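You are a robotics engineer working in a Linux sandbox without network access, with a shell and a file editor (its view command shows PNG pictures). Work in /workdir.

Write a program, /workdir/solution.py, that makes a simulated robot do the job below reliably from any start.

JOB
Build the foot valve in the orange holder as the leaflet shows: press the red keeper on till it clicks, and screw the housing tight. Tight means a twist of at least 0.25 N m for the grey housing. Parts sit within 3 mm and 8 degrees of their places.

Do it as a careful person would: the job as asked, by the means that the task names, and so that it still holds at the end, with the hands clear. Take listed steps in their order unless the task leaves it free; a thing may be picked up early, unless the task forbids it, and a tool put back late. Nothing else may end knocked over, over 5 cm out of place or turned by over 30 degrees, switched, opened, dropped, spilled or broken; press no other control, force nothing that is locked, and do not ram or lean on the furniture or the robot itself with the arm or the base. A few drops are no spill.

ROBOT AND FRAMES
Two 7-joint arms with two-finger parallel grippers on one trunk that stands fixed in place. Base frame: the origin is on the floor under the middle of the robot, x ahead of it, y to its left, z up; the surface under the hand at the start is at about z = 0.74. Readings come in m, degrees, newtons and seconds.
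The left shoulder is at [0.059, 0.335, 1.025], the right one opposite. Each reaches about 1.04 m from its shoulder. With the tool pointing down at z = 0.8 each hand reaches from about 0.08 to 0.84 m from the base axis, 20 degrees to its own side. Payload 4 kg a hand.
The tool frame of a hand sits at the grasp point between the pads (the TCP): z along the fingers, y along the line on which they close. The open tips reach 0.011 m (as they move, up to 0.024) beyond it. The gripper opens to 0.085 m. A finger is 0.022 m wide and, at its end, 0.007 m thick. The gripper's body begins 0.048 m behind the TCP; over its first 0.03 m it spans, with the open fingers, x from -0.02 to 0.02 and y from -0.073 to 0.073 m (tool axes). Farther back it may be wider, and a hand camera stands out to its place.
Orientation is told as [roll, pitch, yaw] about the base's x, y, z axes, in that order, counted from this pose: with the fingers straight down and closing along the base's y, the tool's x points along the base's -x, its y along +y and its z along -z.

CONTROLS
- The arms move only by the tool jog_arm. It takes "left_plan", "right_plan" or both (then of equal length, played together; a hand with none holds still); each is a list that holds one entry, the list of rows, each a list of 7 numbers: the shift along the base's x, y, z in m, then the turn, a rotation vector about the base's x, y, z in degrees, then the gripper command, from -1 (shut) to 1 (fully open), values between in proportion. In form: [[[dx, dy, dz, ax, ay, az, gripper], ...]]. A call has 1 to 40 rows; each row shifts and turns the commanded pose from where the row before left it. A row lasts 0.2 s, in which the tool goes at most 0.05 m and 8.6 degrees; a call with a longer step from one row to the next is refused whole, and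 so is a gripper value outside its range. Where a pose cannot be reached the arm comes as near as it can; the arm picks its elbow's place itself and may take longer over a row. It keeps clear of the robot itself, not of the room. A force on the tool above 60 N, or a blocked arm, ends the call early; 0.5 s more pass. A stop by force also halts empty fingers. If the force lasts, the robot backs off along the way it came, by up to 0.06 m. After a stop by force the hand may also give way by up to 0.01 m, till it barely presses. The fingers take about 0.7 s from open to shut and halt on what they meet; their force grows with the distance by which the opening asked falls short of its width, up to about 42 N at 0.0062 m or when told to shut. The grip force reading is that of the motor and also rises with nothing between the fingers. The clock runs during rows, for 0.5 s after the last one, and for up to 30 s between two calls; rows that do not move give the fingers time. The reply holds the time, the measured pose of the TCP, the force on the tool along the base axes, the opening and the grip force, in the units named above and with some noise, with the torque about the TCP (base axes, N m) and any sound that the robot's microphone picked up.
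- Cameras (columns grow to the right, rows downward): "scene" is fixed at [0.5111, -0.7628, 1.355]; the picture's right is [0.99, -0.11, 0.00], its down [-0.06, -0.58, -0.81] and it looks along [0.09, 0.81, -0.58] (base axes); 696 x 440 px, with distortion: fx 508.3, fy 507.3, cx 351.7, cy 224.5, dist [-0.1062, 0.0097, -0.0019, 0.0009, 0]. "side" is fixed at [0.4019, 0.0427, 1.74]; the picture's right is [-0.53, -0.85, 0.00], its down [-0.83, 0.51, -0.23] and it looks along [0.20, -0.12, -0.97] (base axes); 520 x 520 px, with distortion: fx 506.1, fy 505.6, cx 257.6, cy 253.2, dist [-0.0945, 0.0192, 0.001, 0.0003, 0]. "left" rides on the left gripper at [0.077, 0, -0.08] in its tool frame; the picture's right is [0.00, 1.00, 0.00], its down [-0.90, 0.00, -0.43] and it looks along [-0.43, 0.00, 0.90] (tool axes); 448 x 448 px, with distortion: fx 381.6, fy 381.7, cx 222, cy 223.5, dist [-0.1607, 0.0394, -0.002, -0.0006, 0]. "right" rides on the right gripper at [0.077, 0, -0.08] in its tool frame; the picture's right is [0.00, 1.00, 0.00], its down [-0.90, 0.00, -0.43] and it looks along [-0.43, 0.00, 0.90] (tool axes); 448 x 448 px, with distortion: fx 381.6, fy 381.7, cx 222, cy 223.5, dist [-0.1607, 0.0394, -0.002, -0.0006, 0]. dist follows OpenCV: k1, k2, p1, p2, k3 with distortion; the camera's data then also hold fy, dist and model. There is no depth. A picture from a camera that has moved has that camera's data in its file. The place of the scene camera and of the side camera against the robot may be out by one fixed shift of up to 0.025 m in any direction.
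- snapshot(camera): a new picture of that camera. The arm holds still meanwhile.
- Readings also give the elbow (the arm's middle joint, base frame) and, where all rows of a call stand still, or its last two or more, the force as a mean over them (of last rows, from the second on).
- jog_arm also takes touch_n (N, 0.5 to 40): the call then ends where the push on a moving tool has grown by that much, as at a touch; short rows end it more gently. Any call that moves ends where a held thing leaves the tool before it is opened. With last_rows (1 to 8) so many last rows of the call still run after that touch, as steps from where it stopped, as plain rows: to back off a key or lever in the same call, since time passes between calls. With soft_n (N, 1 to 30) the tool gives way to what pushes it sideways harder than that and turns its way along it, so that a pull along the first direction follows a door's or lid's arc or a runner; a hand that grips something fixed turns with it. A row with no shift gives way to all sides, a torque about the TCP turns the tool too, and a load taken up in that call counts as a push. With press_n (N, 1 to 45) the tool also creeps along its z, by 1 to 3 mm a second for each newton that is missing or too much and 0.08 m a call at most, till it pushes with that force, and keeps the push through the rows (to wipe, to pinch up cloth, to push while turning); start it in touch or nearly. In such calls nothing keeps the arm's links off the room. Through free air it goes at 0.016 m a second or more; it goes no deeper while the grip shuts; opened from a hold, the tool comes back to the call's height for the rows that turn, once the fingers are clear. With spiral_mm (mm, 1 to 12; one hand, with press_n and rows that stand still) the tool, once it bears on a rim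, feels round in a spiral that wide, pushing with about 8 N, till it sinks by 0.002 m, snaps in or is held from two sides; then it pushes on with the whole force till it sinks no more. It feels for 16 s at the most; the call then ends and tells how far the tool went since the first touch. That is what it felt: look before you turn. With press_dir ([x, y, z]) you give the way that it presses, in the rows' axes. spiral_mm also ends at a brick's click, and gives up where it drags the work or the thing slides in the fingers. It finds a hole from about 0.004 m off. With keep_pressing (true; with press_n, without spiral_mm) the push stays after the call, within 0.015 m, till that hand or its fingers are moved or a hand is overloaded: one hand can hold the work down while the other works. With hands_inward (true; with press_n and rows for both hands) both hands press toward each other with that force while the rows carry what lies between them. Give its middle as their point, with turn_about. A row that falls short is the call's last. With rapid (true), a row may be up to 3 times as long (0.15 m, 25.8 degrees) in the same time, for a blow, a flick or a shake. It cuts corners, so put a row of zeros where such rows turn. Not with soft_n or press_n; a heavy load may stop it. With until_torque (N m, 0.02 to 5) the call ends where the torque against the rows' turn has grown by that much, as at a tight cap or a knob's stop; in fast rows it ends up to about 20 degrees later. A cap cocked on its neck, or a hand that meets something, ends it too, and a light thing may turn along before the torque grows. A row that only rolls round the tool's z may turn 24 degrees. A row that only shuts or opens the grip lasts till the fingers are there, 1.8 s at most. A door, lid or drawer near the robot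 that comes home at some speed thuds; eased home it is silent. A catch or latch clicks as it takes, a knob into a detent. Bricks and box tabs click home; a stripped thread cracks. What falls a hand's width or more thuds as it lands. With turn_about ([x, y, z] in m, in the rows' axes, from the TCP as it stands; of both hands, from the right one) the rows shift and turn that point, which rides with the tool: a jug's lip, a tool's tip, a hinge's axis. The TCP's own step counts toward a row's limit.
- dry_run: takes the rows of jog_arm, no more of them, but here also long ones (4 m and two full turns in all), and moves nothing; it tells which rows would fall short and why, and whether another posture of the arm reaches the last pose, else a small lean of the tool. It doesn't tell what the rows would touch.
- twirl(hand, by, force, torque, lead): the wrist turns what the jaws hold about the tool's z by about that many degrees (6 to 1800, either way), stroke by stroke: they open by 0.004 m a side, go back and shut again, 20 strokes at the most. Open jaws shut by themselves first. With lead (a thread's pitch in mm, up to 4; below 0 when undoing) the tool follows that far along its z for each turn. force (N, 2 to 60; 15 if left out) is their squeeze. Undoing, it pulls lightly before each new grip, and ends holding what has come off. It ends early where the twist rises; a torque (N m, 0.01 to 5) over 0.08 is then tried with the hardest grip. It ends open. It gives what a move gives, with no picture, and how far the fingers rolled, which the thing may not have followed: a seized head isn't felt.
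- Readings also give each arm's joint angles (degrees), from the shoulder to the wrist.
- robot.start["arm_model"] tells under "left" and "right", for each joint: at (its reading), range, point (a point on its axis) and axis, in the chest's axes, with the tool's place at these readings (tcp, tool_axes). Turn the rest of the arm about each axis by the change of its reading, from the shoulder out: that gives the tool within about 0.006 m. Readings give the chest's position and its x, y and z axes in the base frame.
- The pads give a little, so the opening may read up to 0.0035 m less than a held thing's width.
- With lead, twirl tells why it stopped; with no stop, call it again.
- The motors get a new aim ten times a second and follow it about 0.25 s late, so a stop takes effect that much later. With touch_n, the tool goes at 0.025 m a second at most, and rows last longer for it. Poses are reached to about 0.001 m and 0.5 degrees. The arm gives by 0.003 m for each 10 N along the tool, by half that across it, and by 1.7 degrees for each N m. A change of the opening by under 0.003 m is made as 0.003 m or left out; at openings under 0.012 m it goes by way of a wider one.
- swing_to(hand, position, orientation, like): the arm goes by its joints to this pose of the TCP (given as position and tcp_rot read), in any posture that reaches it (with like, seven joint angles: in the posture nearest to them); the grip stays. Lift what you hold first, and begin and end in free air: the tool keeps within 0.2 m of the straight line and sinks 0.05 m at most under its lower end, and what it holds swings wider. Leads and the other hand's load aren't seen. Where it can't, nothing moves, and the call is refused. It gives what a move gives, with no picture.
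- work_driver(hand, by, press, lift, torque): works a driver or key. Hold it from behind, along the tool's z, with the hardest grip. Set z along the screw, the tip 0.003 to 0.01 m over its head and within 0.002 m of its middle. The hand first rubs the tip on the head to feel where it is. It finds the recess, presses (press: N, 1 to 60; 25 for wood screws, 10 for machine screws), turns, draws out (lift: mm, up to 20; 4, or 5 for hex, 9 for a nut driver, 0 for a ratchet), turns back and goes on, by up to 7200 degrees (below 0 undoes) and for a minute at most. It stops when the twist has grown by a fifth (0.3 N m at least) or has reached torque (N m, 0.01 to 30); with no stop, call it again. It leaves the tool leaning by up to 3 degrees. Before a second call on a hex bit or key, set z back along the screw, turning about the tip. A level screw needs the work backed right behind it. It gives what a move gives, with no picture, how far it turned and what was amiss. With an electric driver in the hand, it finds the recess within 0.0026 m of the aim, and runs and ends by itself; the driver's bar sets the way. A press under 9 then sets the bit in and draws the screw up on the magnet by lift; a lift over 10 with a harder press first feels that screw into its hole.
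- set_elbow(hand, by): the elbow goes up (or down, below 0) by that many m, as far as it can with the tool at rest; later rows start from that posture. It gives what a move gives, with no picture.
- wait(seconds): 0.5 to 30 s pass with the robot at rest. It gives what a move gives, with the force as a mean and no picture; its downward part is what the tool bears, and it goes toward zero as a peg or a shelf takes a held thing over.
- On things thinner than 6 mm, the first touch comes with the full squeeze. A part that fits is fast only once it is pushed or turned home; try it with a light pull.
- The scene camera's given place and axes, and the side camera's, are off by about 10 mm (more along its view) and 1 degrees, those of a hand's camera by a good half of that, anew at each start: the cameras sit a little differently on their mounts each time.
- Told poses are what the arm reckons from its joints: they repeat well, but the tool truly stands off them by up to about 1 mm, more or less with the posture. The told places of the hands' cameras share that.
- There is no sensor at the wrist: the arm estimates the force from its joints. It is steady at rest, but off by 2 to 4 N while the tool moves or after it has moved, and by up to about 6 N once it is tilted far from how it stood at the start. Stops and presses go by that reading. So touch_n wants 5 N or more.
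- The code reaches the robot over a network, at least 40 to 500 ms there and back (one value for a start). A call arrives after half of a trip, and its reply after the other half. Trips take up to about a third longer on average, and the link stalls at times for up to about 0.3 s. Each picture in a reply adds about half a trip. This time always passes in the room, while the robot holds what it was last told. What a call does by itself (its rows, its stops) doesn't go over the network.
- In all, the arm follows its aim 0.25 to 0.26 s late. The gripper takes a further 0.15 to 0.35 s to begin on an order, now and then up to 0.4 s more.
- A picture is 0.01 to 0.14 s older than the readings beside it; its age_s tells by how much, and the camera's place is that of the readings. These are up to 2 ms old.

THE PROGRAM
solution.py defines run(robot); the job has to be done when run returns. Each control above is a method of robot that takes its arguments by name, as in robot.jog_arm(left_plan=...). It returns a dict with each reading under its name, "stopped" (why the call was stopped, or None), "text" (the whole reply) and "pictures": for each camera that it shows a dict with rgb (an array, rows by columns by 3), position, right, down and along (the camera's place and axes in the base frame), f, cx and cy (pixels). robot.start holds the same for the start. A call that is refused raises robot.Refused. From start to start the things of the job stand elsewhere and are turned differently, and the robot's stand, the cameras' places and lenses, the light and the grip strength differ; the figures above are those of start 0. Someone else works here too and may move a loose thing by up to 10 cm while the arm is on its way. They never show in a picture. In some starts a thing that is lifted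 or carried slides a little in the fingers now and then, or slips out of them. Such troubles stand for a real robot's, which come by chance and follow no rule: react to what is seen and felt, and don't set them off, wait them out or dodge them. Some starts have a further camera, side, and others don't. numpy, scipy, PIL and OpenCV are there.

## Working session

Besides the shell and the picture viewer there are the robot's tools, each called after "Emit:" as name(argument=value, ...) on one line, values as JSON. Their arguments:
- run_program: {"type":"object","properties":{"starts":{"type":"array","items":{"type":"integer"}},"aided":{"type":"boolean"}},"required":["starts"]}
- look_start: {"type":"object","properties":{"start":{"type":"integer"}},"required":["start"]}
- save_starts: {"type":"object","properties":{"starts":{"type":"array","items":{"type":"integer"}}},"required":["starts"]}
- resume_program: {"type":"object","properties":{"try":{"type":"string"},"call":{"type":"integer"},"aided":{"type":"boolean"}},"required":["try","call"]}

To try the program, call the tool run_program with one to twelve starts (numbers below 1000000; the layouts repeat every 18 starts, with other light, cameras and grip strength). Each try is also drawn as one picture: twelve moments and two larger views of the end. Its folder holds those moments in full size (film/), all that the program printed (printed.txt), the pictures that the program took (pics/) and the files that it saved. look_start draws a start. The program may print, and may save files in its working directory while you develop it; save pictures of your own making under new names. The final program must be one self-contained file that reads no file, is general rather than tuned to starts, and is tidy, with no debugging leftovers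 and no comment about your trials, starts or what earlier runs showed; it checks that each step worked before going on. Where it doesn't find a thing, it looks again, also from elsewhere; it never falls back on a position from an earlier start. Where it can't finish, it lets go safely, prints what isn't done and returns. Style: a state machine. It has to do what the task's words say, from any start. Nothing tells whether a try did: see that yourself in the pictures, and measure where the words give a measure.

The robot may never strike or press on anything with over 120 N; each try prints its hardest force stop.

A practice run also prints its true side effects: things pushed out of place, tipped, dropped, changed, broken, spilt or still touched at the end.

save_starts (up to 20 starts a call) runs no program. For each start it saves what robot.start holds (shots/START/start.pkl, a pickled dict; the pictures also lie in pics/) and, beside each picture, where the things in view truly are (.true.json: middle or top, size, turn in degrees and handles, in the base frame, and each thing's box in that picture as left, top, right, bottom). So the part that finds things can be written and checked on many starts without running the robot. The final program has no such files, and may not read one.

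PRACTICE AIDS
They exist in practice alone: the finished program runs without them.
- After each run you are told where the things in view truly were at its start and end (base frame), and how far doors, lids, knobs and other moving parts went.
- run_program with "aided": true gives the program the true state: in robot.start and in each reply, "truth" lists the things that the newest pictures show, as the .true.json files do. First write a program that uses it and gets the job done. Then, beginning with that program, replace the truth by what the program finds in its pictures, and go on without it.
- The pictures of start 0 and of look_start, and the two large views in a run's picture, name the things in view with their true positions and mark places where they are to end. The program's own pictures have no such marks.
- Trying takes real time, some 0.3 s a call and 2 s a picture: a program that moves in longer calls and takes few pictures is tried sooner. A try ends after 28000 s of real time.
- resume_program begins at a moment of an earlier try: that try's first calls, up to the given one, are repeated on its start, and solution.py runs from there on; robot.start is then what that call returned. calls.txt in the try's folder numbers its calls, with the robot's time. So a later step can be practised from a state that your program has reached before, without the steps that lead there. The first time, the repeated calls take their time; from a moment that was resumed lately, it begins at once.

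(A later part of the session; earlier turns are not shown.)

```bash
cd /workdir; cat dev/exp_arm.py dev/lib.py dev/showlog.py; sed -n '/^def run/,$p' runs/005_start3/solution.py
```

```text
import pickle
np.set_printoptions(precision=2,suppress=True,linewidth=160)
def rot_of(rpy): return Rotation.from_euler('xyz',rpy,degrees=True).as_matrix()@POINTING_DOWN
LOG=[]
class Hand:
    def __init__(s,robot,name):
        s.robot,s.name,s.mount=robot,name,CAMERA_MOUNT; s.read(robot.start); s.asked=min(.085,s.opening); s.aim=s.tool; s.n=1
    def read(s,r):
        s.r=r; n=s.name
        s.tool=Pose(r[n+'_position'],rot_of(r[n+'_tcp_rot'])); s.opening=r[n+'_grip_width']; s.force=np.array(r[n+'_ft_force']); s.joints=r[n+'_joint angles']
    def rows(s,a,b,step=0.04,astep=8):
        d=b.p-a.p; w=rotvec(b.R@a.R.T); n=max(1,math.ceil(np.linalg.norm(d)/step),math.ceil(np.linalg.norm(w)/astep))
        return [[*(d/n),*(w/n)]]*n
    def jog(s,rows,**kw):
        g=min(1,s.asked/0.085*2-1)
        for i in range(0,len(rows),40):
            r=s.robot.jog_arm(**{s.name+'_plan':[[[float(v) for v in row]+[g] for row in rows[i:i+40]]]},**kw); s.read(r)
            for row in rows[i:i+40]: s.aim=s.aim.moved(np.array(row[:3]),row[3:6])
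            extra={k:v for k,v in r.items() if not(k.startswith(('left','right','chest','stopped')) or k in('text','pictures','truth','time'))}
            if r['stopped'] or extra: print('   >>',r['stopped'],extra)
            if r['stopped'] or 'press_n' in kw or 'soft_n' in kw: s.aim=s.tool; s.n=1
            elif np.any(rows) and not kw:
                s.n+=1; k=max(.15,1/s.n); s.aim=s.aim.moved(k*(s.tool.p-s.aim.p),k*rotvec(s.tool.R@s.aim.R.T))
            if r['stopped']: break
        return r
    def move(s,*poses,step=0.04,**kw):
        rows=[]; a=s.aim
        for b in poses: rows+=s.rows(a,b,step); a=b
        return s.jog(rows+[[0]*6],**kw)
    def settle(s,pose,tol=(.4,.4,.6)):
        for _ in range(6):
            s.move(pose)
            e=(s.tool.p-pose.p)*1e3; a=rotvec(s.tool.R@pose.R.T); print('   settle',e,a)
            if (abs(e)<tol).all(): break
    def grip(s,w):
        s.asked=w; s.jog([[0]*6]*3); print('   grip',w,'->',s.opening,s.r[s.name+'_finger_force'],'z',s.tool.p[2]*1e3,'F',s.force)
    def look(s,tag=''):
        p=s.robot.snapshot(camera=s.name)['pictures'][s.name]
        LOG.append((tag,s.name,p,s.tool.p,s.tool.R,s.opening,s.mount.p,s.mount.R)); pickle.dump(LOG,open('views.pkl','wb'))
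        return View(p,s.tool,s.opening,s.mount)
    def vantage(s,target,dist,yaw=0,lean=0):
        t=tool_pose(target,yaw,lean); c=t@CAMERA_MOUNT
        return t.moved(target-dist*c.axis-c.p)
    def state(s,tag): print(tag,s.tool.p*1e3,'F',s.force,'T',s.r[s.name+'_wrist_torque'],'w',s.opening,s.r[s.name+'_finger_force'])
def truth(h,*names):
    for t in h.robot.snapshot(camera='side').get('truth',[]):
        if any(name in t['name'] for name in names): print('   TRUE',t['name'],t['centre'],t['yaw'],t['tilt'],t['foot_top_z'])
def locate(h,shape,col,pose,reach=0.008,yaw=False,tag='',z=0.01,cover=()):
    v=h.look(tag); s,pose=Trace(v,shape,col,pose,cover).search(reach,UP)
    x=adjust([3,3,z,5 if yaw else .01],lambda x:[(v,v.mount,shape,col,pose.moved(x[:3]*MM,UP*x[3]),cover)])
    pose=pose.moved(x[:3]*MM,UP*x[3]); print('   loc',tag,pose.p*1e3,round(heading(pose.R[:,0]),1),round(Trace(v,shape,col,pose,cover).score(),2)); return pose
def inhand(v,shape,col,held,G):
    def f(x): return Pose(G+x[:3]*MM,turn(x[3:6]))@Pose(-G)@held
    x=adjust([2,.4,1,1,3,2],lambda x:[(v,v.mount,shape,col,v.tool@f(x),())])
    print('   inhand',x,round(Trace(v,shape,col,v.tool@f(x)).score(),2)); return f(x)
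def hands(robot):
    L,R=Hand(robot,'left'),Hand(robot,'right')
    L.mount=CAMERA_MOUNT.moved(np.array([.9,2.7,-.2])*MM,[.22,-.69,-.64]); R.mount=CAMERA_MOUNT.moved(np.array([-1.5,-1.8,7])*MM,[-.03,-.3,-.19])
    return L,R
def park(h): h.move(tool_pose([*h.tool.p[:2],0.97]),tool_pose([0.45,0.33 if h.name=='left' else -0.33,1.0]))
import pickle,sys,glob,json,os
_src=''.join(open('/workdir/dev/'+f).read() for f in sorted(os.listdir('/workdir/dev')) if f[0]=='p' and f[1].isdigit() and f.endswith('.py'))
exec(compile(_src,'solution_src','exec'))
def rot_of(rpy): return Rotation.from_euler('xyz',rpy,degrees=True).as_matrix()@POINTING_DOWN
def overlay(view,items,half=80,sc=4,centre=None,flip=False):
    c=view.project(items[0][1](np.array([0,0,items[0][0].height/2]))) if centre is None else np.array(centre)
    M=np.array([[sc,0,-(c[0]-half)*sc],[0,sc,-(c[1]-half)*sc]],float); n=int(2*half*sc)
    im=cv2.warpAffine(np.ascontiguousarray(view.rgb[...,::-1]),M,(n,n),flags=cv2.INTER_CUBIC)
    for shape,pose in items:
        idx,border=shape.edges(pose.inverse()(view.camera.p)); P=pose(shape.middles[idx])
        ok=view.shows(P); uv=view.project(P)@M[:,:2].T+M[:,2]
        for q,b,o in zip(uv,border,ok):
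            if o: cv2.circle(im,(int(round(q[0])),int(round(q[1]))),1,(0,255,0) if b else (255,0,255),-1)
    return im[::-1,::-1].copy() if flip else im
def grid(ims,cols,size=None):
    if size: ims=[cv2.resize(i,(size,size),interpolation=cv2.INTER_AREA) for i in ims]
    H=max(i.shape[0] for i in ims); W=max(i.shape[1] for i in ims); rows=(len(ims)+cols-1)//cols
    M=np.zeros((rows*H,cols*W,3),np.uint8)
    for k,i in enumerate(ims): M[k//cols*H:k//cols*H+i.shape[0],k%cols*W:k%cols*W+i.shape[1]]=i
    return M
exec(open('dev/lib.py').read())
L=pickle.load(open(sys.argv[1]+'/views.pkl','rb')); sel=sys.argv[2].split(',') if len(sys.argv)>2 else ['']
ims=[]
for k,(tag,h,p,tp,tR,w,mp,mR) in enumerate(L):
    if any((s.isdigit() and int(s)==k) or (not s.isdigit() and s in tag) for s in sel):
        i=np.ascontiguousarray(p['rgb'][60:400,52:392,::-1][::-1,::-1]); cv2.putText(i,f'{k} {tag}',(3,14),0,.5,(0,0,255),1); ims.append(i)
cv2.imwrite('/tmp/a.png',grid(ims,5))
print(len(L),len(ims))
def run(robot):
    L,R=hands(robot); H=Pose([.5675,.05,.75]); park(R)
    held=pick(L,STRAINER,'blue',Pose([.586,.196,.74],turn(UP,2)),0.0406,0.047,hexy=True,tag='strainer')
    held=hover(L,STRAINER,'blue',held,np.array([0,0,.017]),.75,HOLDER,'orange',H,0.025,True,'hover strainer')
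    lower(L,held,0.748); leave(L,0.04); truth(L,'strainer'); S=locate(L,STRAINER,'blue',H,0.003,True,'placed',z=2); park(L)
    S=Pose([*S.p[:2],.75],S.R)
    held=pick(R,SEAT,'white',Pose([.503,-.214,.74]),0.006,0.027,tag='seat')
    held=hover(R,SEAT,'white',held,np.array([0,0,.014]),.8015,STRAINER,'blue',S,0.02,tag='hover seat')
    lower(R,held,0.7995); leave(R,0.012); truth(R,'seat'); E=locate(R,SEAT,'white',S.moved(UP*.0515),0.003,tag='placed',z=2,cover=[(STRAINER,S)]); park(R)
    E=Pose([*E.p[:2],.8015])
    held=pick(L,DISC,'black',Pose([.694,.212,.759]),0.032,-0.002,ask=0.028,tag='disc')
    held=hover(L,DISC,'black',held,np.array([0,0,.02]),.8495,SEAT,'white',E,0.01,tag='hover disc')
    lower(L,held,0.816); leave(L,0.032); truth(L,'disc'); park(L)
    held=pick(R,FLANGE,'brass',Pose([.65,-.085,.759]),0.0138,0.0038,tag='flange')
    held=hover(R,FLANGE,'brass',held,np.array([0,0,.021]),.8495,STRAINER,'blue',S,0.01,tag='hover flange')
    lower(R,held,0.815); leave(R,0.014); truth(R,'flange')
    held=pick(R,SPRING,'steel',Pose([.615,-.278,.74]),0.012,0.003,ask=0.009,tag='spring')
    held=hover(R,SPRING,'steel',held,np.array([0,0,.018]),.8495,STRAINER,'blue',S,0.01,tag='hover spring')
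    lower(R,held,0.826); leave(R,0.012); truth(R,'spring')
    held=pick(R,KEEPER,'red',Pose([.584,-.173,.759]),0.018,-0.001,tag='keeper')
    held=hover(R,KEEPER,'red',held,np.array([0,0,.019]),.8495,STRAINER,'blue',S,0.01,tag='hover keeper')
    lower(R,held,0.838)
    for k in range(8):
        R.move(R.tool.moved(-UP*0.0015),step=0.001); R.state('push')
        if R.force[2]>40: break
    R.move(R.tool.moved(UP*0.005)); R.state('back'); leave(R,0.018); truth(R,'keeper'); park(R)
    held=pick(L,O_RING,'black',Pose([.698,.287,.759]),0.0496,-0.002,ask=0.046,tag='oring')
    held=hover(L,O_RING,'black',held,np.array([0,0,.017]),.8495,STRAINER,'blue',S,0.01,tag='hover oring')
    lower(L,held,0.7985); leave(L,0.05); truth(L,'ring'); park(L)
```

```bash
cd /workdir; sed -n '/^def pick/,/^def run/p' runs/005_start3/solution.py; cat dev/e7.py dev/e8.py dev/e9.py; cat dev/holders.json; cat dev/base.py
```

```text
def pick(h,shape,col,pose,d,tipz,ask=0,yaw=0,hexy=False,tag=''):
    z=pose.p[2]+tipz+fingertip(d)
    h.asked=min(.085,d+0.02)
    h.move(tool_pose([*h.tool.p[:2],0.95]),tool_pose([*pose.p[:2],0.95],yaw),tool_pose([*pose.p[:2],z+0.05],yaw))
    pose=locate(h,shape,col,pose,yaw=hexy,tag=tag)
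    h.settle(tool_pose([*pose.p[:2],z],yaw)); pose2=locate(h,shape,col,pose,0.002,yaw=hexy,tag=tag)
    h.grip(ask); held=h.tool.inverse()@pose2; held.p[1]=0
    h.move(h.tool.moved(UP*0.02),step=0.01); h.move(tool_pose([*pose.p[:2],0.95],yaw)); h.state('lifted')
    return held
def hover(h,shape,col,held,G,target,tshape,tcol,tpose,lift,hexy=False,tag=''):
    """align the held part over target; returns held"""
    for k in range(2):
        cur=h.tool@held
        R=align(cur.axis,UP)@cur.R
        if hexy: R=turn(UP,wrap(heading(tpose.R[:,0])-heading(R[:,0]),60))@R
        goal=Pose([*tpose.p[:2],target+lift],R)@held.inverse()
        if k==0: h.move(Pose([*goal.p[:2],0.95],goal.R))
        h.settle(goal); v=h.look(tag); held=inhand(v,shape,col,held,G)
        cover=[(shape,v.tool@held)]
        x=adjust([2,2,.5,2 if hexy else .01],lambda x:[(v,v.mount,tshape,tcol,tpose.moved(x[:3]*MM,UP*x[3]),cover)])
        tpose=tpose.moved(x[:3]*MM,UP*x[3]); print('   target',tpose.p*1e3,x,'off',((v.tool@held).p-tpose.p)*1e3)
    cur=h.tool@held; h.settle(h.tool.moved([*(tpose.p-cur.p)[:2],0]))
    return held
def lower(h,held,z,touch=8):
    h.move(h.tool.moved(UP*(z-(h.tool@held).p[2])),step=0.003,touch_n=touch); h.state('lowered'); print('   part at',(h.tool@held).p*1e3)
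def leave(h,d):
    h.grip(min(.085,d+0.012)); h.move(h.tool.moved(UP*0.06),step=0.02); h.look('after')
def park(h): h.move(tool_pose([*h.tool.p[:2],0.97]),tool_pose([0.45,0.33 if h.name=='left' else -0.33,1.0]))
def run(robot):
def still(L,w): L.asked=w; L.jog([[0]*6]*4); return L.r[L.name+'_finger_force']
def path(a,b,n):
    return [tool_pose(a[0]+(np.array(b[0])-a[0])*t,a[1]+(b[1]-a[1])*t,a[2]+(b[2]-a[2])*t) for t in np.linspace(0,1,n+1)[1:]]
def run(robot):
    L,R=hands(robot); S=Pose([.5677,.05,.75]); L.asked=.056; P=Pose([.6975,.2875,.759])
    L.move(tool_pose([*P.p[:2],.95]),tool_pose([*P.p[:2],.80]))
    g=tool_pose([*P.p[:2],.771]); L.move(g); still(L,.046); w0=L.opening; ask=w0-.0004
    for k in range(14):
        still(L,w0+.004); f=still(L,ask); print(ask,f)
        if .3<=f<=.9: break
        ask+=.0001 if f>.9 else -.0001
    held=L.tool.inverse()@P; held.p[:2]=0; G=held(UP*.002)
    L.move(L.aim.moved(UP*.012),step=.004); held=inhand(L.look('ring up'),O_RING,'black',held,G)
    L.move(tool_pose([*P.p[:2],.90]),tool_pose([*S.p[:2],.90]),tool_pose([*S.p[:2],.875]),step=.012)
    held=inhand(L.look('ring hover'),O_RING,'black',held,G); truth(L,'o-ring'); print((L.tool@held).p*1e3)
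    L.settle(tool_pose([*S.p[:2],.826])); L.look('ring low'); truth(L,'o-ring')
    for k in range(4):
        L.move(L.aim.moved(-UP*.003),step=.002,touch_n=6); L.state('down'); truth(L,'o-ring')
        if L.r['stopped']: break
    L.look('ring down'); L.grip(.058); truth(L,'o-ring'); L.move(L.aim.moved(UP*.06)); L.look('ring left'); truth(L,'o-ring'); park(L)
    # housing
    u=turn(UP,-173)@X; C=np.array([.442,-.075,.7657]); Hs=Pose(C-u*.0424,align(UP,u))
    R.asked=.07; spot=Hs(UP*.072); g=tool_pose(spot,7,30); g=g.moved(-g.axis*.008)
    R.move(tool_pose([.42,-.075,.95],7,30),g.moved(-g.axis*.06)); v=R.look('housing lying')
    x=adjust([3,3,1,4],lambda x:[(v,v.mount,HOUSING,'grey',Hs.moved(x[:3]*MM,UP*x[3]),())]); print('housing',x)
    R.settle(g); R.look('at housing'); R.grip(0); held=R.tool.inverse()@Hs
    R.move(R.aim.moved(UP*.03),step=.01); R.move(R.aim.moved(UP*.15)); truth(R,'housing')
    a=(R.aim.p,7,30); b=(np.array([.50,-.2,.95]),-180,0); c=(np.array([.50,-.2,.92]),-180,-60)
    R.move(*path(a,b,26),*path(b,c,8)); R.state('righted'); print(R.joints,(R.tool@held).p,(R.tool@held).axis); truth(R,'housing'); R.look('righted')
    R.move(R.aim.moved(UP*(.745-(R.tool@held).p[2]))); R.move(R.aim.moved(-UP*.008),step=.002,touch_n=6); R.state('stood'); truth(R,'housing')
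    R.grip(.06); R.move(R.aim.moved(-R.aim.axis*.06)); R.look('stands'); truth(R,'housing')
    R.move(R.aim.moved(UP*.1)); R.move(*path((R.aim.p,-180,-60),(np.array([.50,-.2,.95]),-180,0),8),*path((np.array([.50,-.2,.95]),-180,0),(np.array([.50,-.2,.9]),0,0),24)); R.look('top')
def path(a,b,n):
    return [tool_pose(a[0]+(np.array(b[0])-a[0])*t,a[1]+(b[1]-a[1])*t,a[2]+(b[2]-a[2])*t) for t in np.linspace(0,1,n+1)[1:]]
def show(R,tag): print(tag,{k:v for k,v in R.r.items() if not k.startswith(('left','chest')) and k not in('pictures','truth','text')})
def run(robot):
    L,R=hands(robot); S=Pose([.5677,.05,.75])
    u=turn(UP,-173)@X; C=np.array([.442,-.075,.7657]); Hs=Pose(C-u*.0424,align(UP,u))
    R.asked=.075; spot=Hs(UP*.034); g=tool_pose(spot,7,28); g=g.moved(-g.axis*.008)
    R.move(tool_pose([.42,-.075,.95],7,28),g.moved(-g.axis*.06)); v=R.look('housing lying')
    R.settle(g); R.look('at housing'); R.grip(0); held=R.tool.inverse()@Hs
    R.move(R.aim.moved(UP*.03),step=.01); R.move(R.aim.moved(UP*.15)); truth(R,'housing')
    T=np.array([.47,-.27,.9]); a=(R.aim.p,7,28); c=(T,-90,-62)
    R.move(*path(a,c,20)); R.state('righted'); print(R.joints,(R.tool@held).p,(R.tool@held).axis); truth(R,'housing'); v=R.look('righted')
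    held=inhand(v,HOUSING,'grey',held,held(UP*.034)); cur=R.tool@held; print(cur.axis)
    goal=Pose([*T[:2],.746],align(cur.axis,UP)@cur.R)@held.inverse()
    R.move(goal); truth(R,'housing'); R.move(R.aim.moved(-UP*.009),step=.002,touch_n=6); R.state('stood'); truth(R,'housing')
    R.grip(.075); R.move(R.aim.moved(-R.aim.axis*.06)); R.look('stands'); truth(R,'housing')
    R.move(R.aim.moved(UP*.1)); R.asked=.06; R.move(*path((R.aim.p,-90,-62),(np.array([*T[:2],.95]),-90,0),12),*path((np.array([*T[:2],.95]),-90,0),(np.array([*T[:2],.88]),0,0),12))
    P=locate(R,HOUSING,'grey',Pose([*T[:2],.74]),.01,tag='top')
    R.settle(tool_pose([*P.p[:2],.74+.063+fingertip(.038)])); R.look('at neck'); R.grip(0); held=R.tool.inverse()@P; held.p[1]=0
    R.move(R.aim.moved(UP*.02),step=.01); R.move(tool_pose([*P.p[:2],.96])); R.move(tool_pose([*S.p[:2],.96])); v=R.look('hover'); held=inhand(v,HOUSING,'grey',held,held(UP*.074)); truth(R,'housing'); print((R.tool@held).p)
    R.settle(tool_pose([*S.p[:2],.816+.063+fingertip(.038)])); R.look('low'); truth(R,'housing')
    R.move(R.aim.moved(-UP*.02),step=.002,touch_n=6); R.state('touch'); truth(R,'housing'); R.look('touch'); print(R.joints)
    for k in range(3):
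        r=robot.twirl(hand='right',by=720,force=25,torque=.4,lead=2.0); R.read(r); print(r['text'][:600]); R.state('twirled'); truth(R,'housing','ring')
    R.aim=R.tool; R.asked=.06; R.move(R.aim.moved(UP*.06)); R.look('done')
def show(R,tag): print(tag,{k:v for k,v in R.r.items() if not k.startswith(('left','chest')) and k not in('pictures','truth','text')})
def run(robot):
    L,R=hands(robot)
    for k in range(3):
        r=robot.twirl(hand='right',by=1080,force=25,torque=.4,lead=2.0); R.read(r); print(r['text'][r['text'].find('chest axes'):]); show(R,'tw'); truth(R,'housing','ring')
{"0": [0.62, 0.049], "1": [0.52, -0.053], "2": [0.517, 0.055], "3": [0.558, 0.047], "4": [0.618, -0.06], "5": [0.565, 0.059], "6": [0.66, 0.053], "7": [0.518, -0.013], "8": [0.62, 0.134], "9": [0.619, 0.037], "10": [0.622, 0.046], "11": [0.566, 0.058], "12": [0.564, 0.039], "13": [0.514, -0.003], "14": [0.614, 0.152], "15": [0.617, 0.103], "16": [0.618, 0.0], "17": [0.611, 0.09]}import math, numpy as np, cv2, pickle
from scipy.spatial.transform import Rotation as Rot
R0 = np.diag([-1.0, 1.0, -1.0])
def rot_of(rpy): return Rot.from_euler('xyz', rpy, degrees=True).as_matrix() @ R0
def rpy_of(R): return Rot.from_matrix(R @ R0).as_euler('xyz', degrees=True)
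class Arm:
    def __init__(s, robot, name, reply):
        s.robot, s.name = robot, name
        s.grip = min(1.0, reply[name+'_grip_width']/0.085*2-1)
        s.read(reply)
    def read(s, r):
        s.r = r
        s.p = np.array(r[s.name+'_position']); s.R = rot_of(r[s.name+'_tcp_rot'])
        s.w = r[s.name+'_grip_width']; s.f = np.array(r[s.name+'_ft_force'])
    def jog(s, rows, **kw):
        r = s.robot.jog_arm(**{s.name+'_plan': [[[float(v) for v in row] for row in rows]]}, **kw)
        s.read(r); return r
    def goto(s, p, R=None, grip=None, step=0.04, astep=8, rest=1, **kw):
        if grip is not None: s.grip = grip
        d = np.array(p) - s.p
        a = np.zeros(3) if R is None else Rot.from_matrix(R @ s.R.T).as_rotvec(degrees=True)
        n = max(1, math.ceil(np.linalg.norm(d)/step), math.ceil(np.linalg.norm(a)/astep))
        rows = [[*(d/n), *(a/n), s.grip]]*n + [[0]*6+[s.grip]]*rest
        for i in range(0,len(rows),40):
            r = s.jog(rows[i:i+40], **kw)
            if r['stopped']: print('STOP', r['stopped']); break
        return r
    def cam_at(s, target, dist, R):
        along = R @ np.array([-0.43, 0, 0.903])
        return np.array(target) - dist*along - R @ np.array([0.077, 0, -0.08])
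```

```bash
cd /workdir; ls shots/0 shots/0/pics; cat shots/0/pics/*side*.true.json | head -120; python3 - <<'E'
import pickle
s=pickle.load(open('shots/0/start.pkl','rb'))
print(s.keys()); print(s['arm_model']); print(s['text'][:1500])
E
```

```text
shots/0:
pics
start.pkl

shots/0/pics:
000_left.json
000_left.png
000_left.true.json
000_right.json
000_right.png
000_right.true.json
000_scene.json
000_scene.png
000_scene.true.json
000_side.json
000_side.png
000_side.true.json
{"time_s": 0.0, "things": [{"name": "blue strainer", "centre": [0.503, -0.02, 0.769], "size": [0.049, 0.049, 0.058], "yaw": 80.0, "tilt": 0, "foot_top_z": [0.74, 0.798], "box": [245, 292, 273, 319]}, {"name": "stemmed seat", "centre": [0.798, -0.114, 0.764], "size": [0.033, 0.033, 0.048], "yaw": 73.0, "tilt": 0, "foot_top_z": [0.74, 0.788], "box": [214, 157, 231, 174]}, {"name": "rubber disc", "centre": [0.592, 0.197, 0.761], "size": [0.031, 0.031, 0.005], "yaw": -88.0, "tilt": 0, "foot_top_z": [0.759, 0.764], "box": [131, 319, 148, 336]}, {"name": "brass flange", "centre": [0.718, 0.003, 0.764], "size": [0.027, 0.027, 0.01], "yaw": -89.0, "tilt": 0, "foot_top_z": [0.759, 0.769], "box": [186, 217, 199, 230]}, {"name": "steel spring", "centre": [0.613, -0.216, 0.747], "size": [0.012, 0.012, 0.015], "yaw": -152.0, "tilt": 0, "foot_top_z": [0.74, 0.755], "box": [308, 209, 315, 216]}, {"name": "black o-ring", "centre": [0.59, 0.271, 0.761], "size": [0.048, 0.048, 0.004], "yaw": -88.0, "tilt": 0, "foot_top_z": [0.759, 0.762], "box": [93, 336, 119, 362]}, {"name": "red keeper", "centre": [0.719, -0.107, 0.764], "size": [0.017, 0.017, 0.01], "yaw": -89.0, "tilt": 0, "foot_top_z": [0.759, 0.769], "box": [234, 190, 244, 200]}, {"name": "grey housing", "centre": [0.758, -0.338, 0.766], "size": [0.051, 0.051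, 0.085], "yaw": 47.0, "tilt": 90, "foot_top_z": [0.74, 0.791], "box": [301, 113, 345, 141]}, {"name": "short bobbin strip", "centre": [0.591, 0.234, 0.751], "size": [0.15, 0.06, 0.022], "yaw": -88.0, "tilt": 0, "foot_top_z": [0.74, 0.762], "box": [84, 305, 166, 373]}, {"name": "long bobbin strip", "centre": [0.719, -0.052, 0.751], "size": [0.165, 0.06, 0.022], "yaw": -89.0, "tilt": 0, "foot_top_z": [0.74, 0.762], "box": [175, 179, 258, 245]}]}dict_keys(['stopped', 'text', 'time', 'left_position', 'left_tcp_rot', 'left_ft_force', 'left_wrist_torque', 'left_grip_width', 'left_finger_force', 'left_joint angles', 'left_elbow', 'right_position', 'right_tcp_rot', 'right_ft_force', 'right_wrist_torque', 'right_grip_width', 'right_finger_force', 'right_joint angles', 'right_elbow', 'chest position', 'chest axes', 'pictures', 'arm_model'])
{'left': {'at': [-9.67, 18.18, -46.47, 84.52, 13.22, 82.91, 142.95], 'range': [[-175.0, 175.0], [-126.0, 126.0], [-175.0, 175.0], [2.0, 145.0], [-175.0, 175.0], [-117.0, 117.0], [-175.0, 175.0]], 'point': [[0.06, 0.33, -0.1284], [0.0591, 0.3353, 0.0], [0.1227, 0.3526, 0.1999], [0.1838, 0.3586, 0.4012], [0.3455, 0.229, 0.377], [0.4293, 0.1657, 0.3639], [0.4293, 0.1656, 0.1965]], 'axis': [[0.0, 0.0, -1.0], [-0.1679, 0.9858, 0.0], [0.3075, 0.0524, 0.9501], [0.5634, 0.7946, -0.2262], [0.7927, -0.5971, -0.1232], [0.6017, 0.7987, 0.0008], [0.0006, 0.0005, -1.0]], 'slides': [False, False, False, False, False, False, False], 'tcp': [0.4294, 0.1657, 0.0544], 'tool_axes': [[-1.0, -0.001, -0.0006], [-0.001, 1.0, 0.0005], [0.0006, 0.0005, -1.0]]}, 'right': {'at': [-16.92, 31.46, -55.41, 80.39, 25.74, 81.47, 141.76], 'range': [[-175.0, 175.0], [-126.0, 126.0], [-175.0, 175.0], [2.0, 145.0], [-175.0, 175.0], [-117.0, 117.0], [-175.0, 175.0]], 'point': [[0.06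, -0.33, -0.1284], [0.0584, -0.3351, 0.0], [0.1616, -0.3732, 0.1795], [0.2634, -0.4004, 0.3617], [0.422, -0.268, 0.3332], [0.5042, -0.203, 0.3173], [0.5038, -0.203, 0.1499]], 'axis': [[0.0, 0.0, 1.0], [0.2911, 0.9567, 0.0], [-0.4993, 0.1519, -0.853], [-0.5066, 0.7475, 0.4296], [-0.7764, -0.6122, 0.1498], [-0.6192, 0.7852, 0.0002], [0.0013, 0.0007, 1.0]], 'slides': [False, False, False, False, False, False, False], 'tcp': [0.5036, -0.2031, 0.0078], 'tool_axes': [[-1.0, -0.0003, 0.0013], [-0.0003, 1.0, -0.0007], [-0.0013, -0.0007, -1.0]]}}
time: 0.0
left_position: [0.4295, 0.1659, 1.0793]
left_tcp_rot: [0.0, 0.0, 0.1]
left_ft_force: [0.0, 0.0, 0.0]
left_wrist_torque: [0.0, 0.0, 0.0]
left_grip_width: 0.0853
left_finger_force: 0.0
left_joint angles: [-9.7, 18.2, -46.5, 84.5, 13.2, 82.9, 142.9]
left_elbow: [0.1839, 0.3591, 1.4259]
right_position: [0.5037, -0.2027, 1.0327]
right_tcp_rot: [0.0, 0.1, 0.0]
right_ft_force: [0.0, 0.0, 0.0]
right_wrist_torque: [0.0, 0.0, 0.0]
right_grip_width: 0.0853
right_finger_force: 0.0
right_joint angles: [-16.9, 31.5, -55.4, 80.4, 25.7, 81.5, 141.8]
right_elbow: [0.2639, -0.4, 1.3858]
chest position: [0.0001, 0.0, 1.0246]
chest axes: [[1.0, 0.0004, 0.0], [-0.0004, 1.0, 0.0], [0.0, 0.0, 1.0]]
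```

View /workdir/start0/pics/000_scene.png

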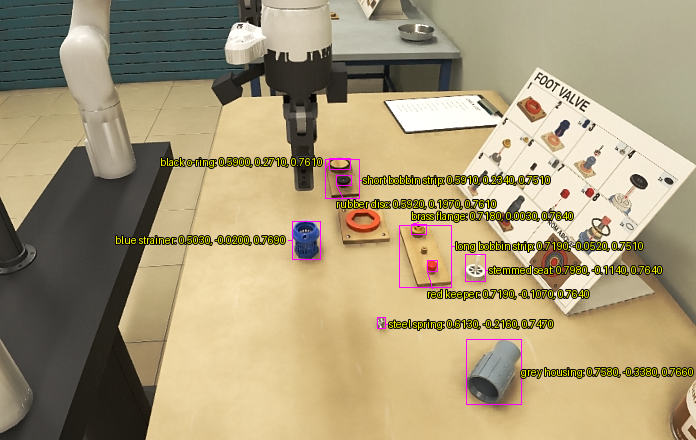

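```bash
cd /workdir; cat > dev/layouts.py <<'E'
import json,glob,pickle,numpy as np,cv2,math
H=json.load(open('dev/holders.json'))
LAY={}
for s in range(18):
    T={}
    for f in glob.glob(f'shots/{s}/pics/*.true.json'):
        for t in json.load(open(f))['things']: T[t['name']]=t
    LAY[s]=T
if __name__=='__main__':
    ims=[]
    for s,T in LAY.items():
        im=np.full((300,420,3),255,np.uint8)
        P=lambda x,y:(int(210-y*400),int(300-(x-0.25)*400))
        for sy in(.335,-.335): cv2.circle(im,P(.059,sy),int(.715*400),(200,200,200),1)
        cv2.circle(im,P(*H[str(s)]),14,(0,128,255),2)
        for n,t in T.items():
            c=t['centre']; a=math.radians(t['yaw']); u=np.array([math.cos(a),math.sin(a)]); v=np.array([-u[1],u[0]])
            col={'blue':(255,0,0),'stem':(150,150,150),'rubb':(0,0,0),'bras':(0,180,220),'stee':(0,160,0),'blac':(0,0,0),'red ':(0,0,255),'grey':(100,100,100)}.get(n[:4],(100,160,200))
            if 'strip' in n or 'housing' in n:
                l,w=(t['size'][0],t['size'][1]) if 'strip' in n else (.085,.051)
                pts=np.array([P(*(np.array(c[:2])+u*l/2*i+v*w/2*j)) for i,j in[(1,1),(1,-1),(-1,-1),(-1,1)]]); cv2.polylines(im,[pts],True,col,1)
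                if 'housing' in n: cv2.circle(im,P(*(np.array(c[:2])+u*.042)),3,col,-1)
            else: cv2.circle(im,P(*c[:2]),max(2,int(t['size'][0]*200)),col,1)
        st=pickle.load(open(f'shots/{s}/start.pkl','rb'))
        cv2.putText(im,f"{s} n={len(T)} {'side' if 'side' in st['pictures'] else ''}",(3,14),0,.5,(0,0,0),1); cv2.rectangle(im,(0,0),(419,299),(0,0,0),1); ims.append(im)
        print(s,st['left_position'],st['right_position'],st['left_tcp_rot'],st['right_tcp_rot'],st['chest position'],np.round(st['pictures']['scene']['position'],2), st['left_grip_width'])
    M=np.vstack([np.hstack((ims+[ims[0]*0]*2)[i*4:i*4+4]) for i in range(5)]); cv2.imwrite('/tmp/a.png',M)
E
python3 dev/layouts.py
```

```text
0 [0.4295, 0.1659, 1.0793] [0.5037, -0.2027, 1.0327] [0.0, 0.0, 0.1] [0.0, 0.1, 0.0] [0.0001, 0.0, 1.0246] [ 0.51 -0.76  1.36] 0.0853
1 [0.4486, 0.1018, 1.0355] [0.5083, -0.3622, 1.0137] [0.0, 0.0, 0.1] [0.0, -0.1, 0.1] [0.0, 0.0001, 1.0247] [ 0.91 -0.09  1.57] 0.0852
2 [0.4707, 0.2718, 1.0736] [0.4428, -0.1251, 1.0394] [0.0, 0.0, 0.0] [0.0, 0.0, 0.0] [-0.0001, 0.0, 1.0248] [ 0.22 -0.55  1.34] 0.0852
3 [0.4289, 0.1656, 1.0722] [0.5575, -0.2857, 0.9847] [0.0, 0.0, 0.1] [0.0, 0.1, 0.0] [0.0002, -0.0001, 1.0247] [ 0.11 -0.39  1.42] 0.0852
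4 [0.5189, 0.16, 0.9863] [0.4055, -0.2173, 1.0864] [0.0, 0.0, 0.0] [0.0, -0.1, 0.1] [0.0001, 0.0, 1.0248] [ 0.77 -0.71  1.54] 0.0852
5 [0.4951, 0.223, 1.0229] [0.4783, -0.258, 1.0257] [0.0, 0.1, 0.0] [0.1, -0.1, 0.0] [-0.0003, -0.0, 1.0248] [ 0.74 -0.42  1.55] 0.0851
6 [0.467, 0.2776, 1.0669] [0.4452, -0.1149, 1.0658] [0.0, 0.0, 0.0] [0.0, 0.0, 0.0] [0.0002, -0.0001, 1.0248] [ 0.4  -0.4   1.53] 0.0853
7 [0.5245, 0.1427, 0.9801] [0.4722, -0.2686, 1.0486] [0.1, 0.0, 0.0] [0.0, -0.1, 0.1] [0.0001, 0.0, 1.0249] [ 0.21 -1.06  1.51] 0.0852
8 [0.5205, 0.3495, 1.0115] [0.4449, -0.1174, 1.0461] [0.0, -0.1, 0.0] [0.0, 0.0, 0.0] [-0.0, -0.0003, 1.0248] [ 0.98 -0.06  1.53] 0.0853
9 [0.5204, 0.1565, 1.0382] [0.5013, -0.2099, 1.0597] [0.0, 0.0, 0.0] [0.0, -0.1, -0.2] [0.0, 0.0001, 1.0249] [1.01 0.34 1.47] 0.0853
10 [0.558, 0.3221, 0.9993] [0.5097, -0.1887, 0.9878] [0.0, 0.0, 0.0] [0.1, -0.1, 0.0] [-0.0, 0.0, 1.0248] [0.53 0.77 1.31] 0.0851
11 [0.4655, 0.2806, 1.0538] [0.4508, -0.0926, 1.0432] [0.0, 0.0, 0.1] [-0.3, -0.4, 0.2] [0.0, -0.0001, 1.0249] [ 0.84 -0.43  1.52] 0.0851
12 [0.4728, 0.2689, 1.0735] [0.4974, -0.2197, 1.0427] [0.1, 0.0, 0.1] [0.1, -0.1, 0.0] [0.0001, -0.0001, 1.0247] [ 0.87 -0.46  1.56] 0.0851
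13 [0.4536, 0.0744, 1.0274] [0.4978, -0.2904, 1.0324] [0.0, 0.0, -0.1] [0.1, 0.0, -0.1] [-0.0, -0.0001, 1.0248] [0.34 0.55 1.39] 0.0853
14 [0.4533, 0.2999, 1.0342] [0.5334, -0.1006, 1.014] [0.0, 0.0, 0.0] [-0.2, 0.0, 0.2] [-0.0001, -0.0001, 1.0247] [0.49 0.75 1.39] 0.0853
15 [0.4992, 0.2138, 1.0002] [0.4405, -0.1338, 1.0448] [0.0, 0.0, 0.0] [-0.1, 0.0, 0.2] [-0.0001, -0.0002, 1.0248] [ 0.46 -0.62  1.41] 0.0853
16 [0.5055, 0.1983, 1.0412] [0.4751, -0.2641, 1.0255] [0.0, 0.0, 0.0] [0.0, -0.1, 0.0] [-0.0002, -0.0001, 1.0247] [ 0.91 -0.21  1.52] 0.0852
17 [0.4874, 0.2396, 1.009] [0.4453, -0.1142, 1.0344] [0.0, 0.0, 0.0] [0.0, 0.0, 0.0] [0.0001, 0.0001, 1.0247] [ 0.21 -0.51  1.33] 0.0851
```

View /tmp/a.png

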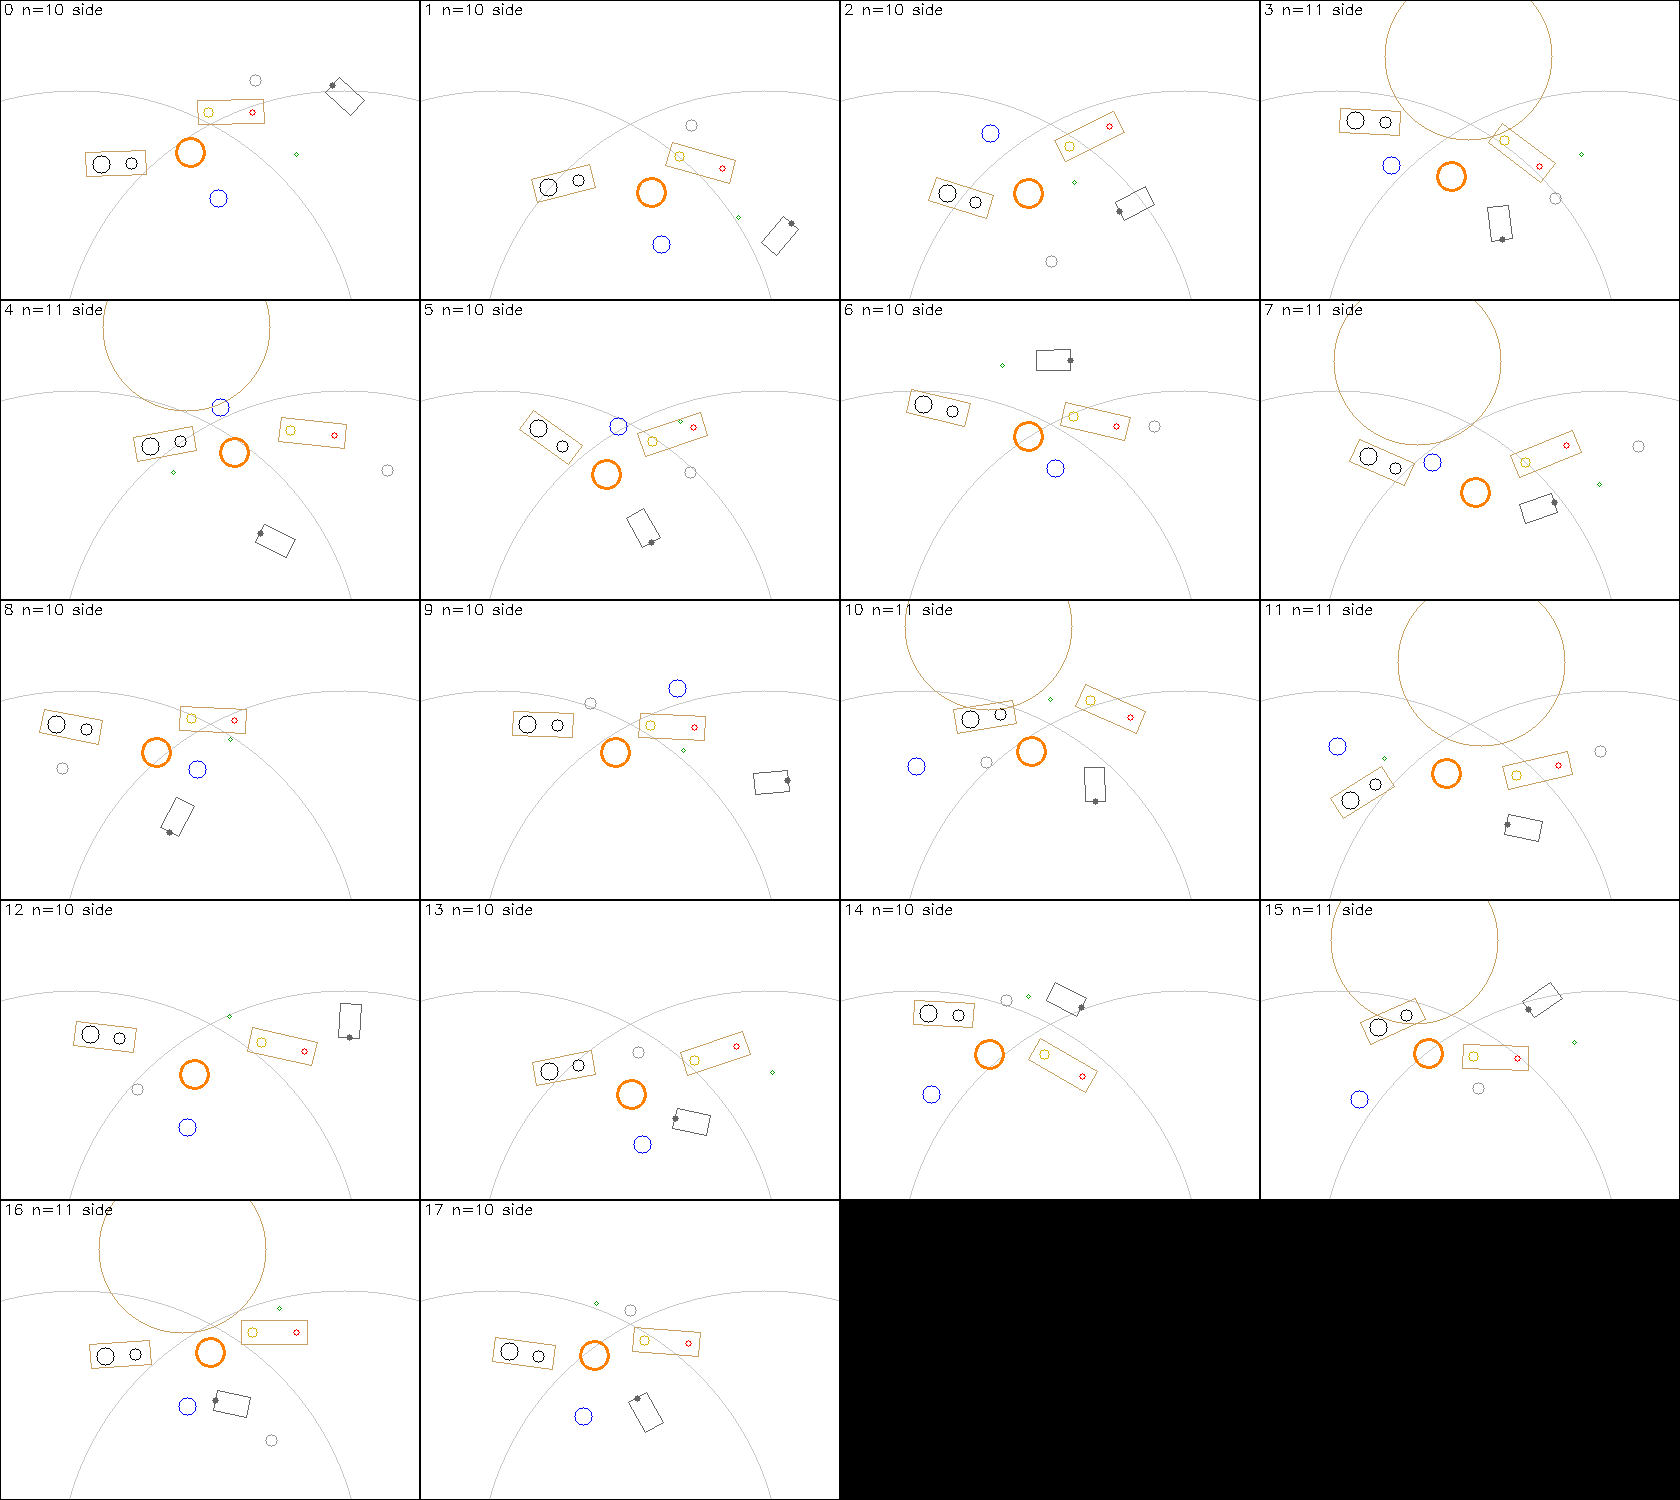

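```bash
cd /workdir; python3 - <<'E'
import pickle,math,numpy as np
for s in range(18):
    st=pickle.load(open(f'shots/{s}/start.pkl','rb'))
    o=''
    for h,sy in(('left',.335),('right',-.335)):
        p=st[h+'_position']; o+=f"{h} hd {math.degrees(math.atan2(p[1]-sy,p[0]-.059)):6.1f} q {st[h+'_joint angles']}  "
    print(s,o)
E
cat runs/019_start3/calls.txt | tail -5; ls runs/019_start3; grep -l "fall short" runs/*/printed.txt | head; grep -h "fall short" runs/*/printed.txt | head -5
```

```text
0 left hd  -24.5 q [-9.7, 18.2, -46.5, 84.5, 13.2, 82.9, 142.9]  right hd   16.6 q [-16.9, 31.5, -55.4, 80.4, 25.7, 81.5, 141.8]  
1 left hd  -30.9 q [13.4, 22.3, -25.1, 82.9, 9.5, 76.9, 141.0]  right hd   -3.5 q [36.1, 30.1, 64.5, 88.4, -27.5, 78.9, -149.2]  
2 left hd   -8.7 q [-14.3, 16.9, -30.4, 83.9, 8.5, 81.5, 163.7]  right hd   28.7 q [3.1, 21.8, -36.2, 85.2, 12.9, 77.2, 139.8]  
3 left hd  -24.6 q [-4.7, 16.7, -38.7, 85.8, 10.5, 81.2, 145.6]  right hd    5.6 q [-27.4, 42.4, -62.7, 78.5, 37.3, 81.1, 145.5]  
4 left hd  -20.8 q [-4.6, 33.4, -42.2, 80.8, 22.6, 74.4, 141.1]  right hd   18.8 q [-35.7, 19.3, -73.0, 89.9, 18.6, 84.5, 141.9]  
5 left hd  -14.4 q [-11.6, 25.0, -38.3, 84.7, 15.6, 75.9, 152.1]  right hd   10.4 q [-35.2, 37.7, -78.8, 88.4, 37.0, 84.4, 135.1]  
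6 left hd   -8.0 q [136.2, -44.9, 80.3, 88.1, 44.7, 98.2, 128.2]  right hd   29.7 q [9.3, 20.7, -29.2, 80.1, 10.1, 81.7, 141.7]  
7 left hd  -22.4 q [4.3, 32.3, -29.5, 79.4, 16.1, 72.5, 145.1]  right hd    9.1 q [-37.5, 35.2, -79.6, 86.6, 34.7, 86.7, 138.0]  
8 left hd    1.8 q [28.7, 26.9, 48.4, 86.0, -20.4, 76.2, -158.4]  right hd   29.4 q [4.3, 22.3, -36.3, 83.2, 13.2, 78.7, 139.0]  
9 left hd  -21.1 q [0.2, 29.8, -35.1, 73.6, 16.8, 81.6, 146.0]  right hd   15.8 q [-17.9, 29.8, -55.9, 77.4, 24.4, 85.2, 143.5]  
10 left hd   -1.5 q [-32.4, 42.7, -65.8, 77.0, 38.4, 83.9, 149.0]  right hd   18.0 q [-11.9, 32.7, -48.4, 84.4, 24.8, 73.9, 141.2]  
11 left hd   -7.6 q [135.5, -45.6, 80.6, 90.4, 45.2, 96.4, 127.7]  right hd   31.7 q [12.1, 23.6, -29.5, 80.5, 12.1, 78.9, 138.3]  
12 left hd   -9.1 q [-29.8, 23.7, -57.7, 82.9, 20.1, 84.3, 152.3]  right hd   14.7 q [-22.8, 32.3, -62.9, 81.1, 28.6, 83.6, 140.5]  
13 left hd  -33.4 q [18.8, 24.7, -21.8, 80.3, 9.2, 76.8, 139.2]  right hd    5.8 q [-34.2, 32.2, -65.4, 84.7, 29.3, 81.7, 147.9]  
14 left hd   -5.1 q [-44.6, 31.3, -77.4, 92.5, 30.8, 81.4, 144.1]  right hd   26.3 q [10.9, 34.1, -27.8, 69.3, 15.5, 80.3, 143.1]  
15 left hd  -15.4 q [-13.3, 28.3, -43.6, 86.3, 19.9, 73.4, 147.3]  right hd   27.8 q [0.6, 21.1, -38.3, 85.5, 13.3, 78.0, 140.4]  
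16 left hd  -17.0 q [-8.2, 26.8, -39.4, 78.9, 16.9, 80.3, 149.0]  right hd    9.7 q [-36.6, 37.9, -80.1, 89.2, 37.5, 84.5, 135.0]  
17 left hd  -12.6 q [-16.4, 24.9, -41.8, 88.6, 17.1, 73.1, 152.2]  right hd   29.8 q [5.3, 22.8, -35.3, 84.5, 13.3, 76.8, 138.6]  
263 376.8 s snapshot
264 431.0 s twirl
265 431.1 s snapshot
266 444.7 s twirl
267 444.8 s snapshot
calls.txt
film
film.png
pics
printed.txt
solution.py
runs/004_start3/printed.txt
{'stopped': None, 'text': 'right hand would fall short: row 1 (row 1: joint 7 at its end (1 is at the shoulder); short by 0.216 m and 0.0 degrees; no clear posture reaches the last pose from here)', 'right hand would fall short': 'row 1 (row 1: joint 7 at its end (1 is at the shoulder); short by 0.216 m and 0.0 degrees; no clear posture reaches the last pose from here)', 'pictures': {}}
{'stopped': None, 'text': 'right hand would fall short: row 3, 4, 5, 6 (row 3: joint 6, 7 at its end (1 is at the shoulder); short by 0.002 m and 26.0 degrees; another posture of the arm reaches the last pose)', 'right hand would fall short': 'row 3, 4, 5, 6 (row 3: joint 6, 7 at its end (1 is at the shoulder); short by 0.002 m and 26.0 degrees; another posture of the arm reaches the last pose)', 'pictures': {}}
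```

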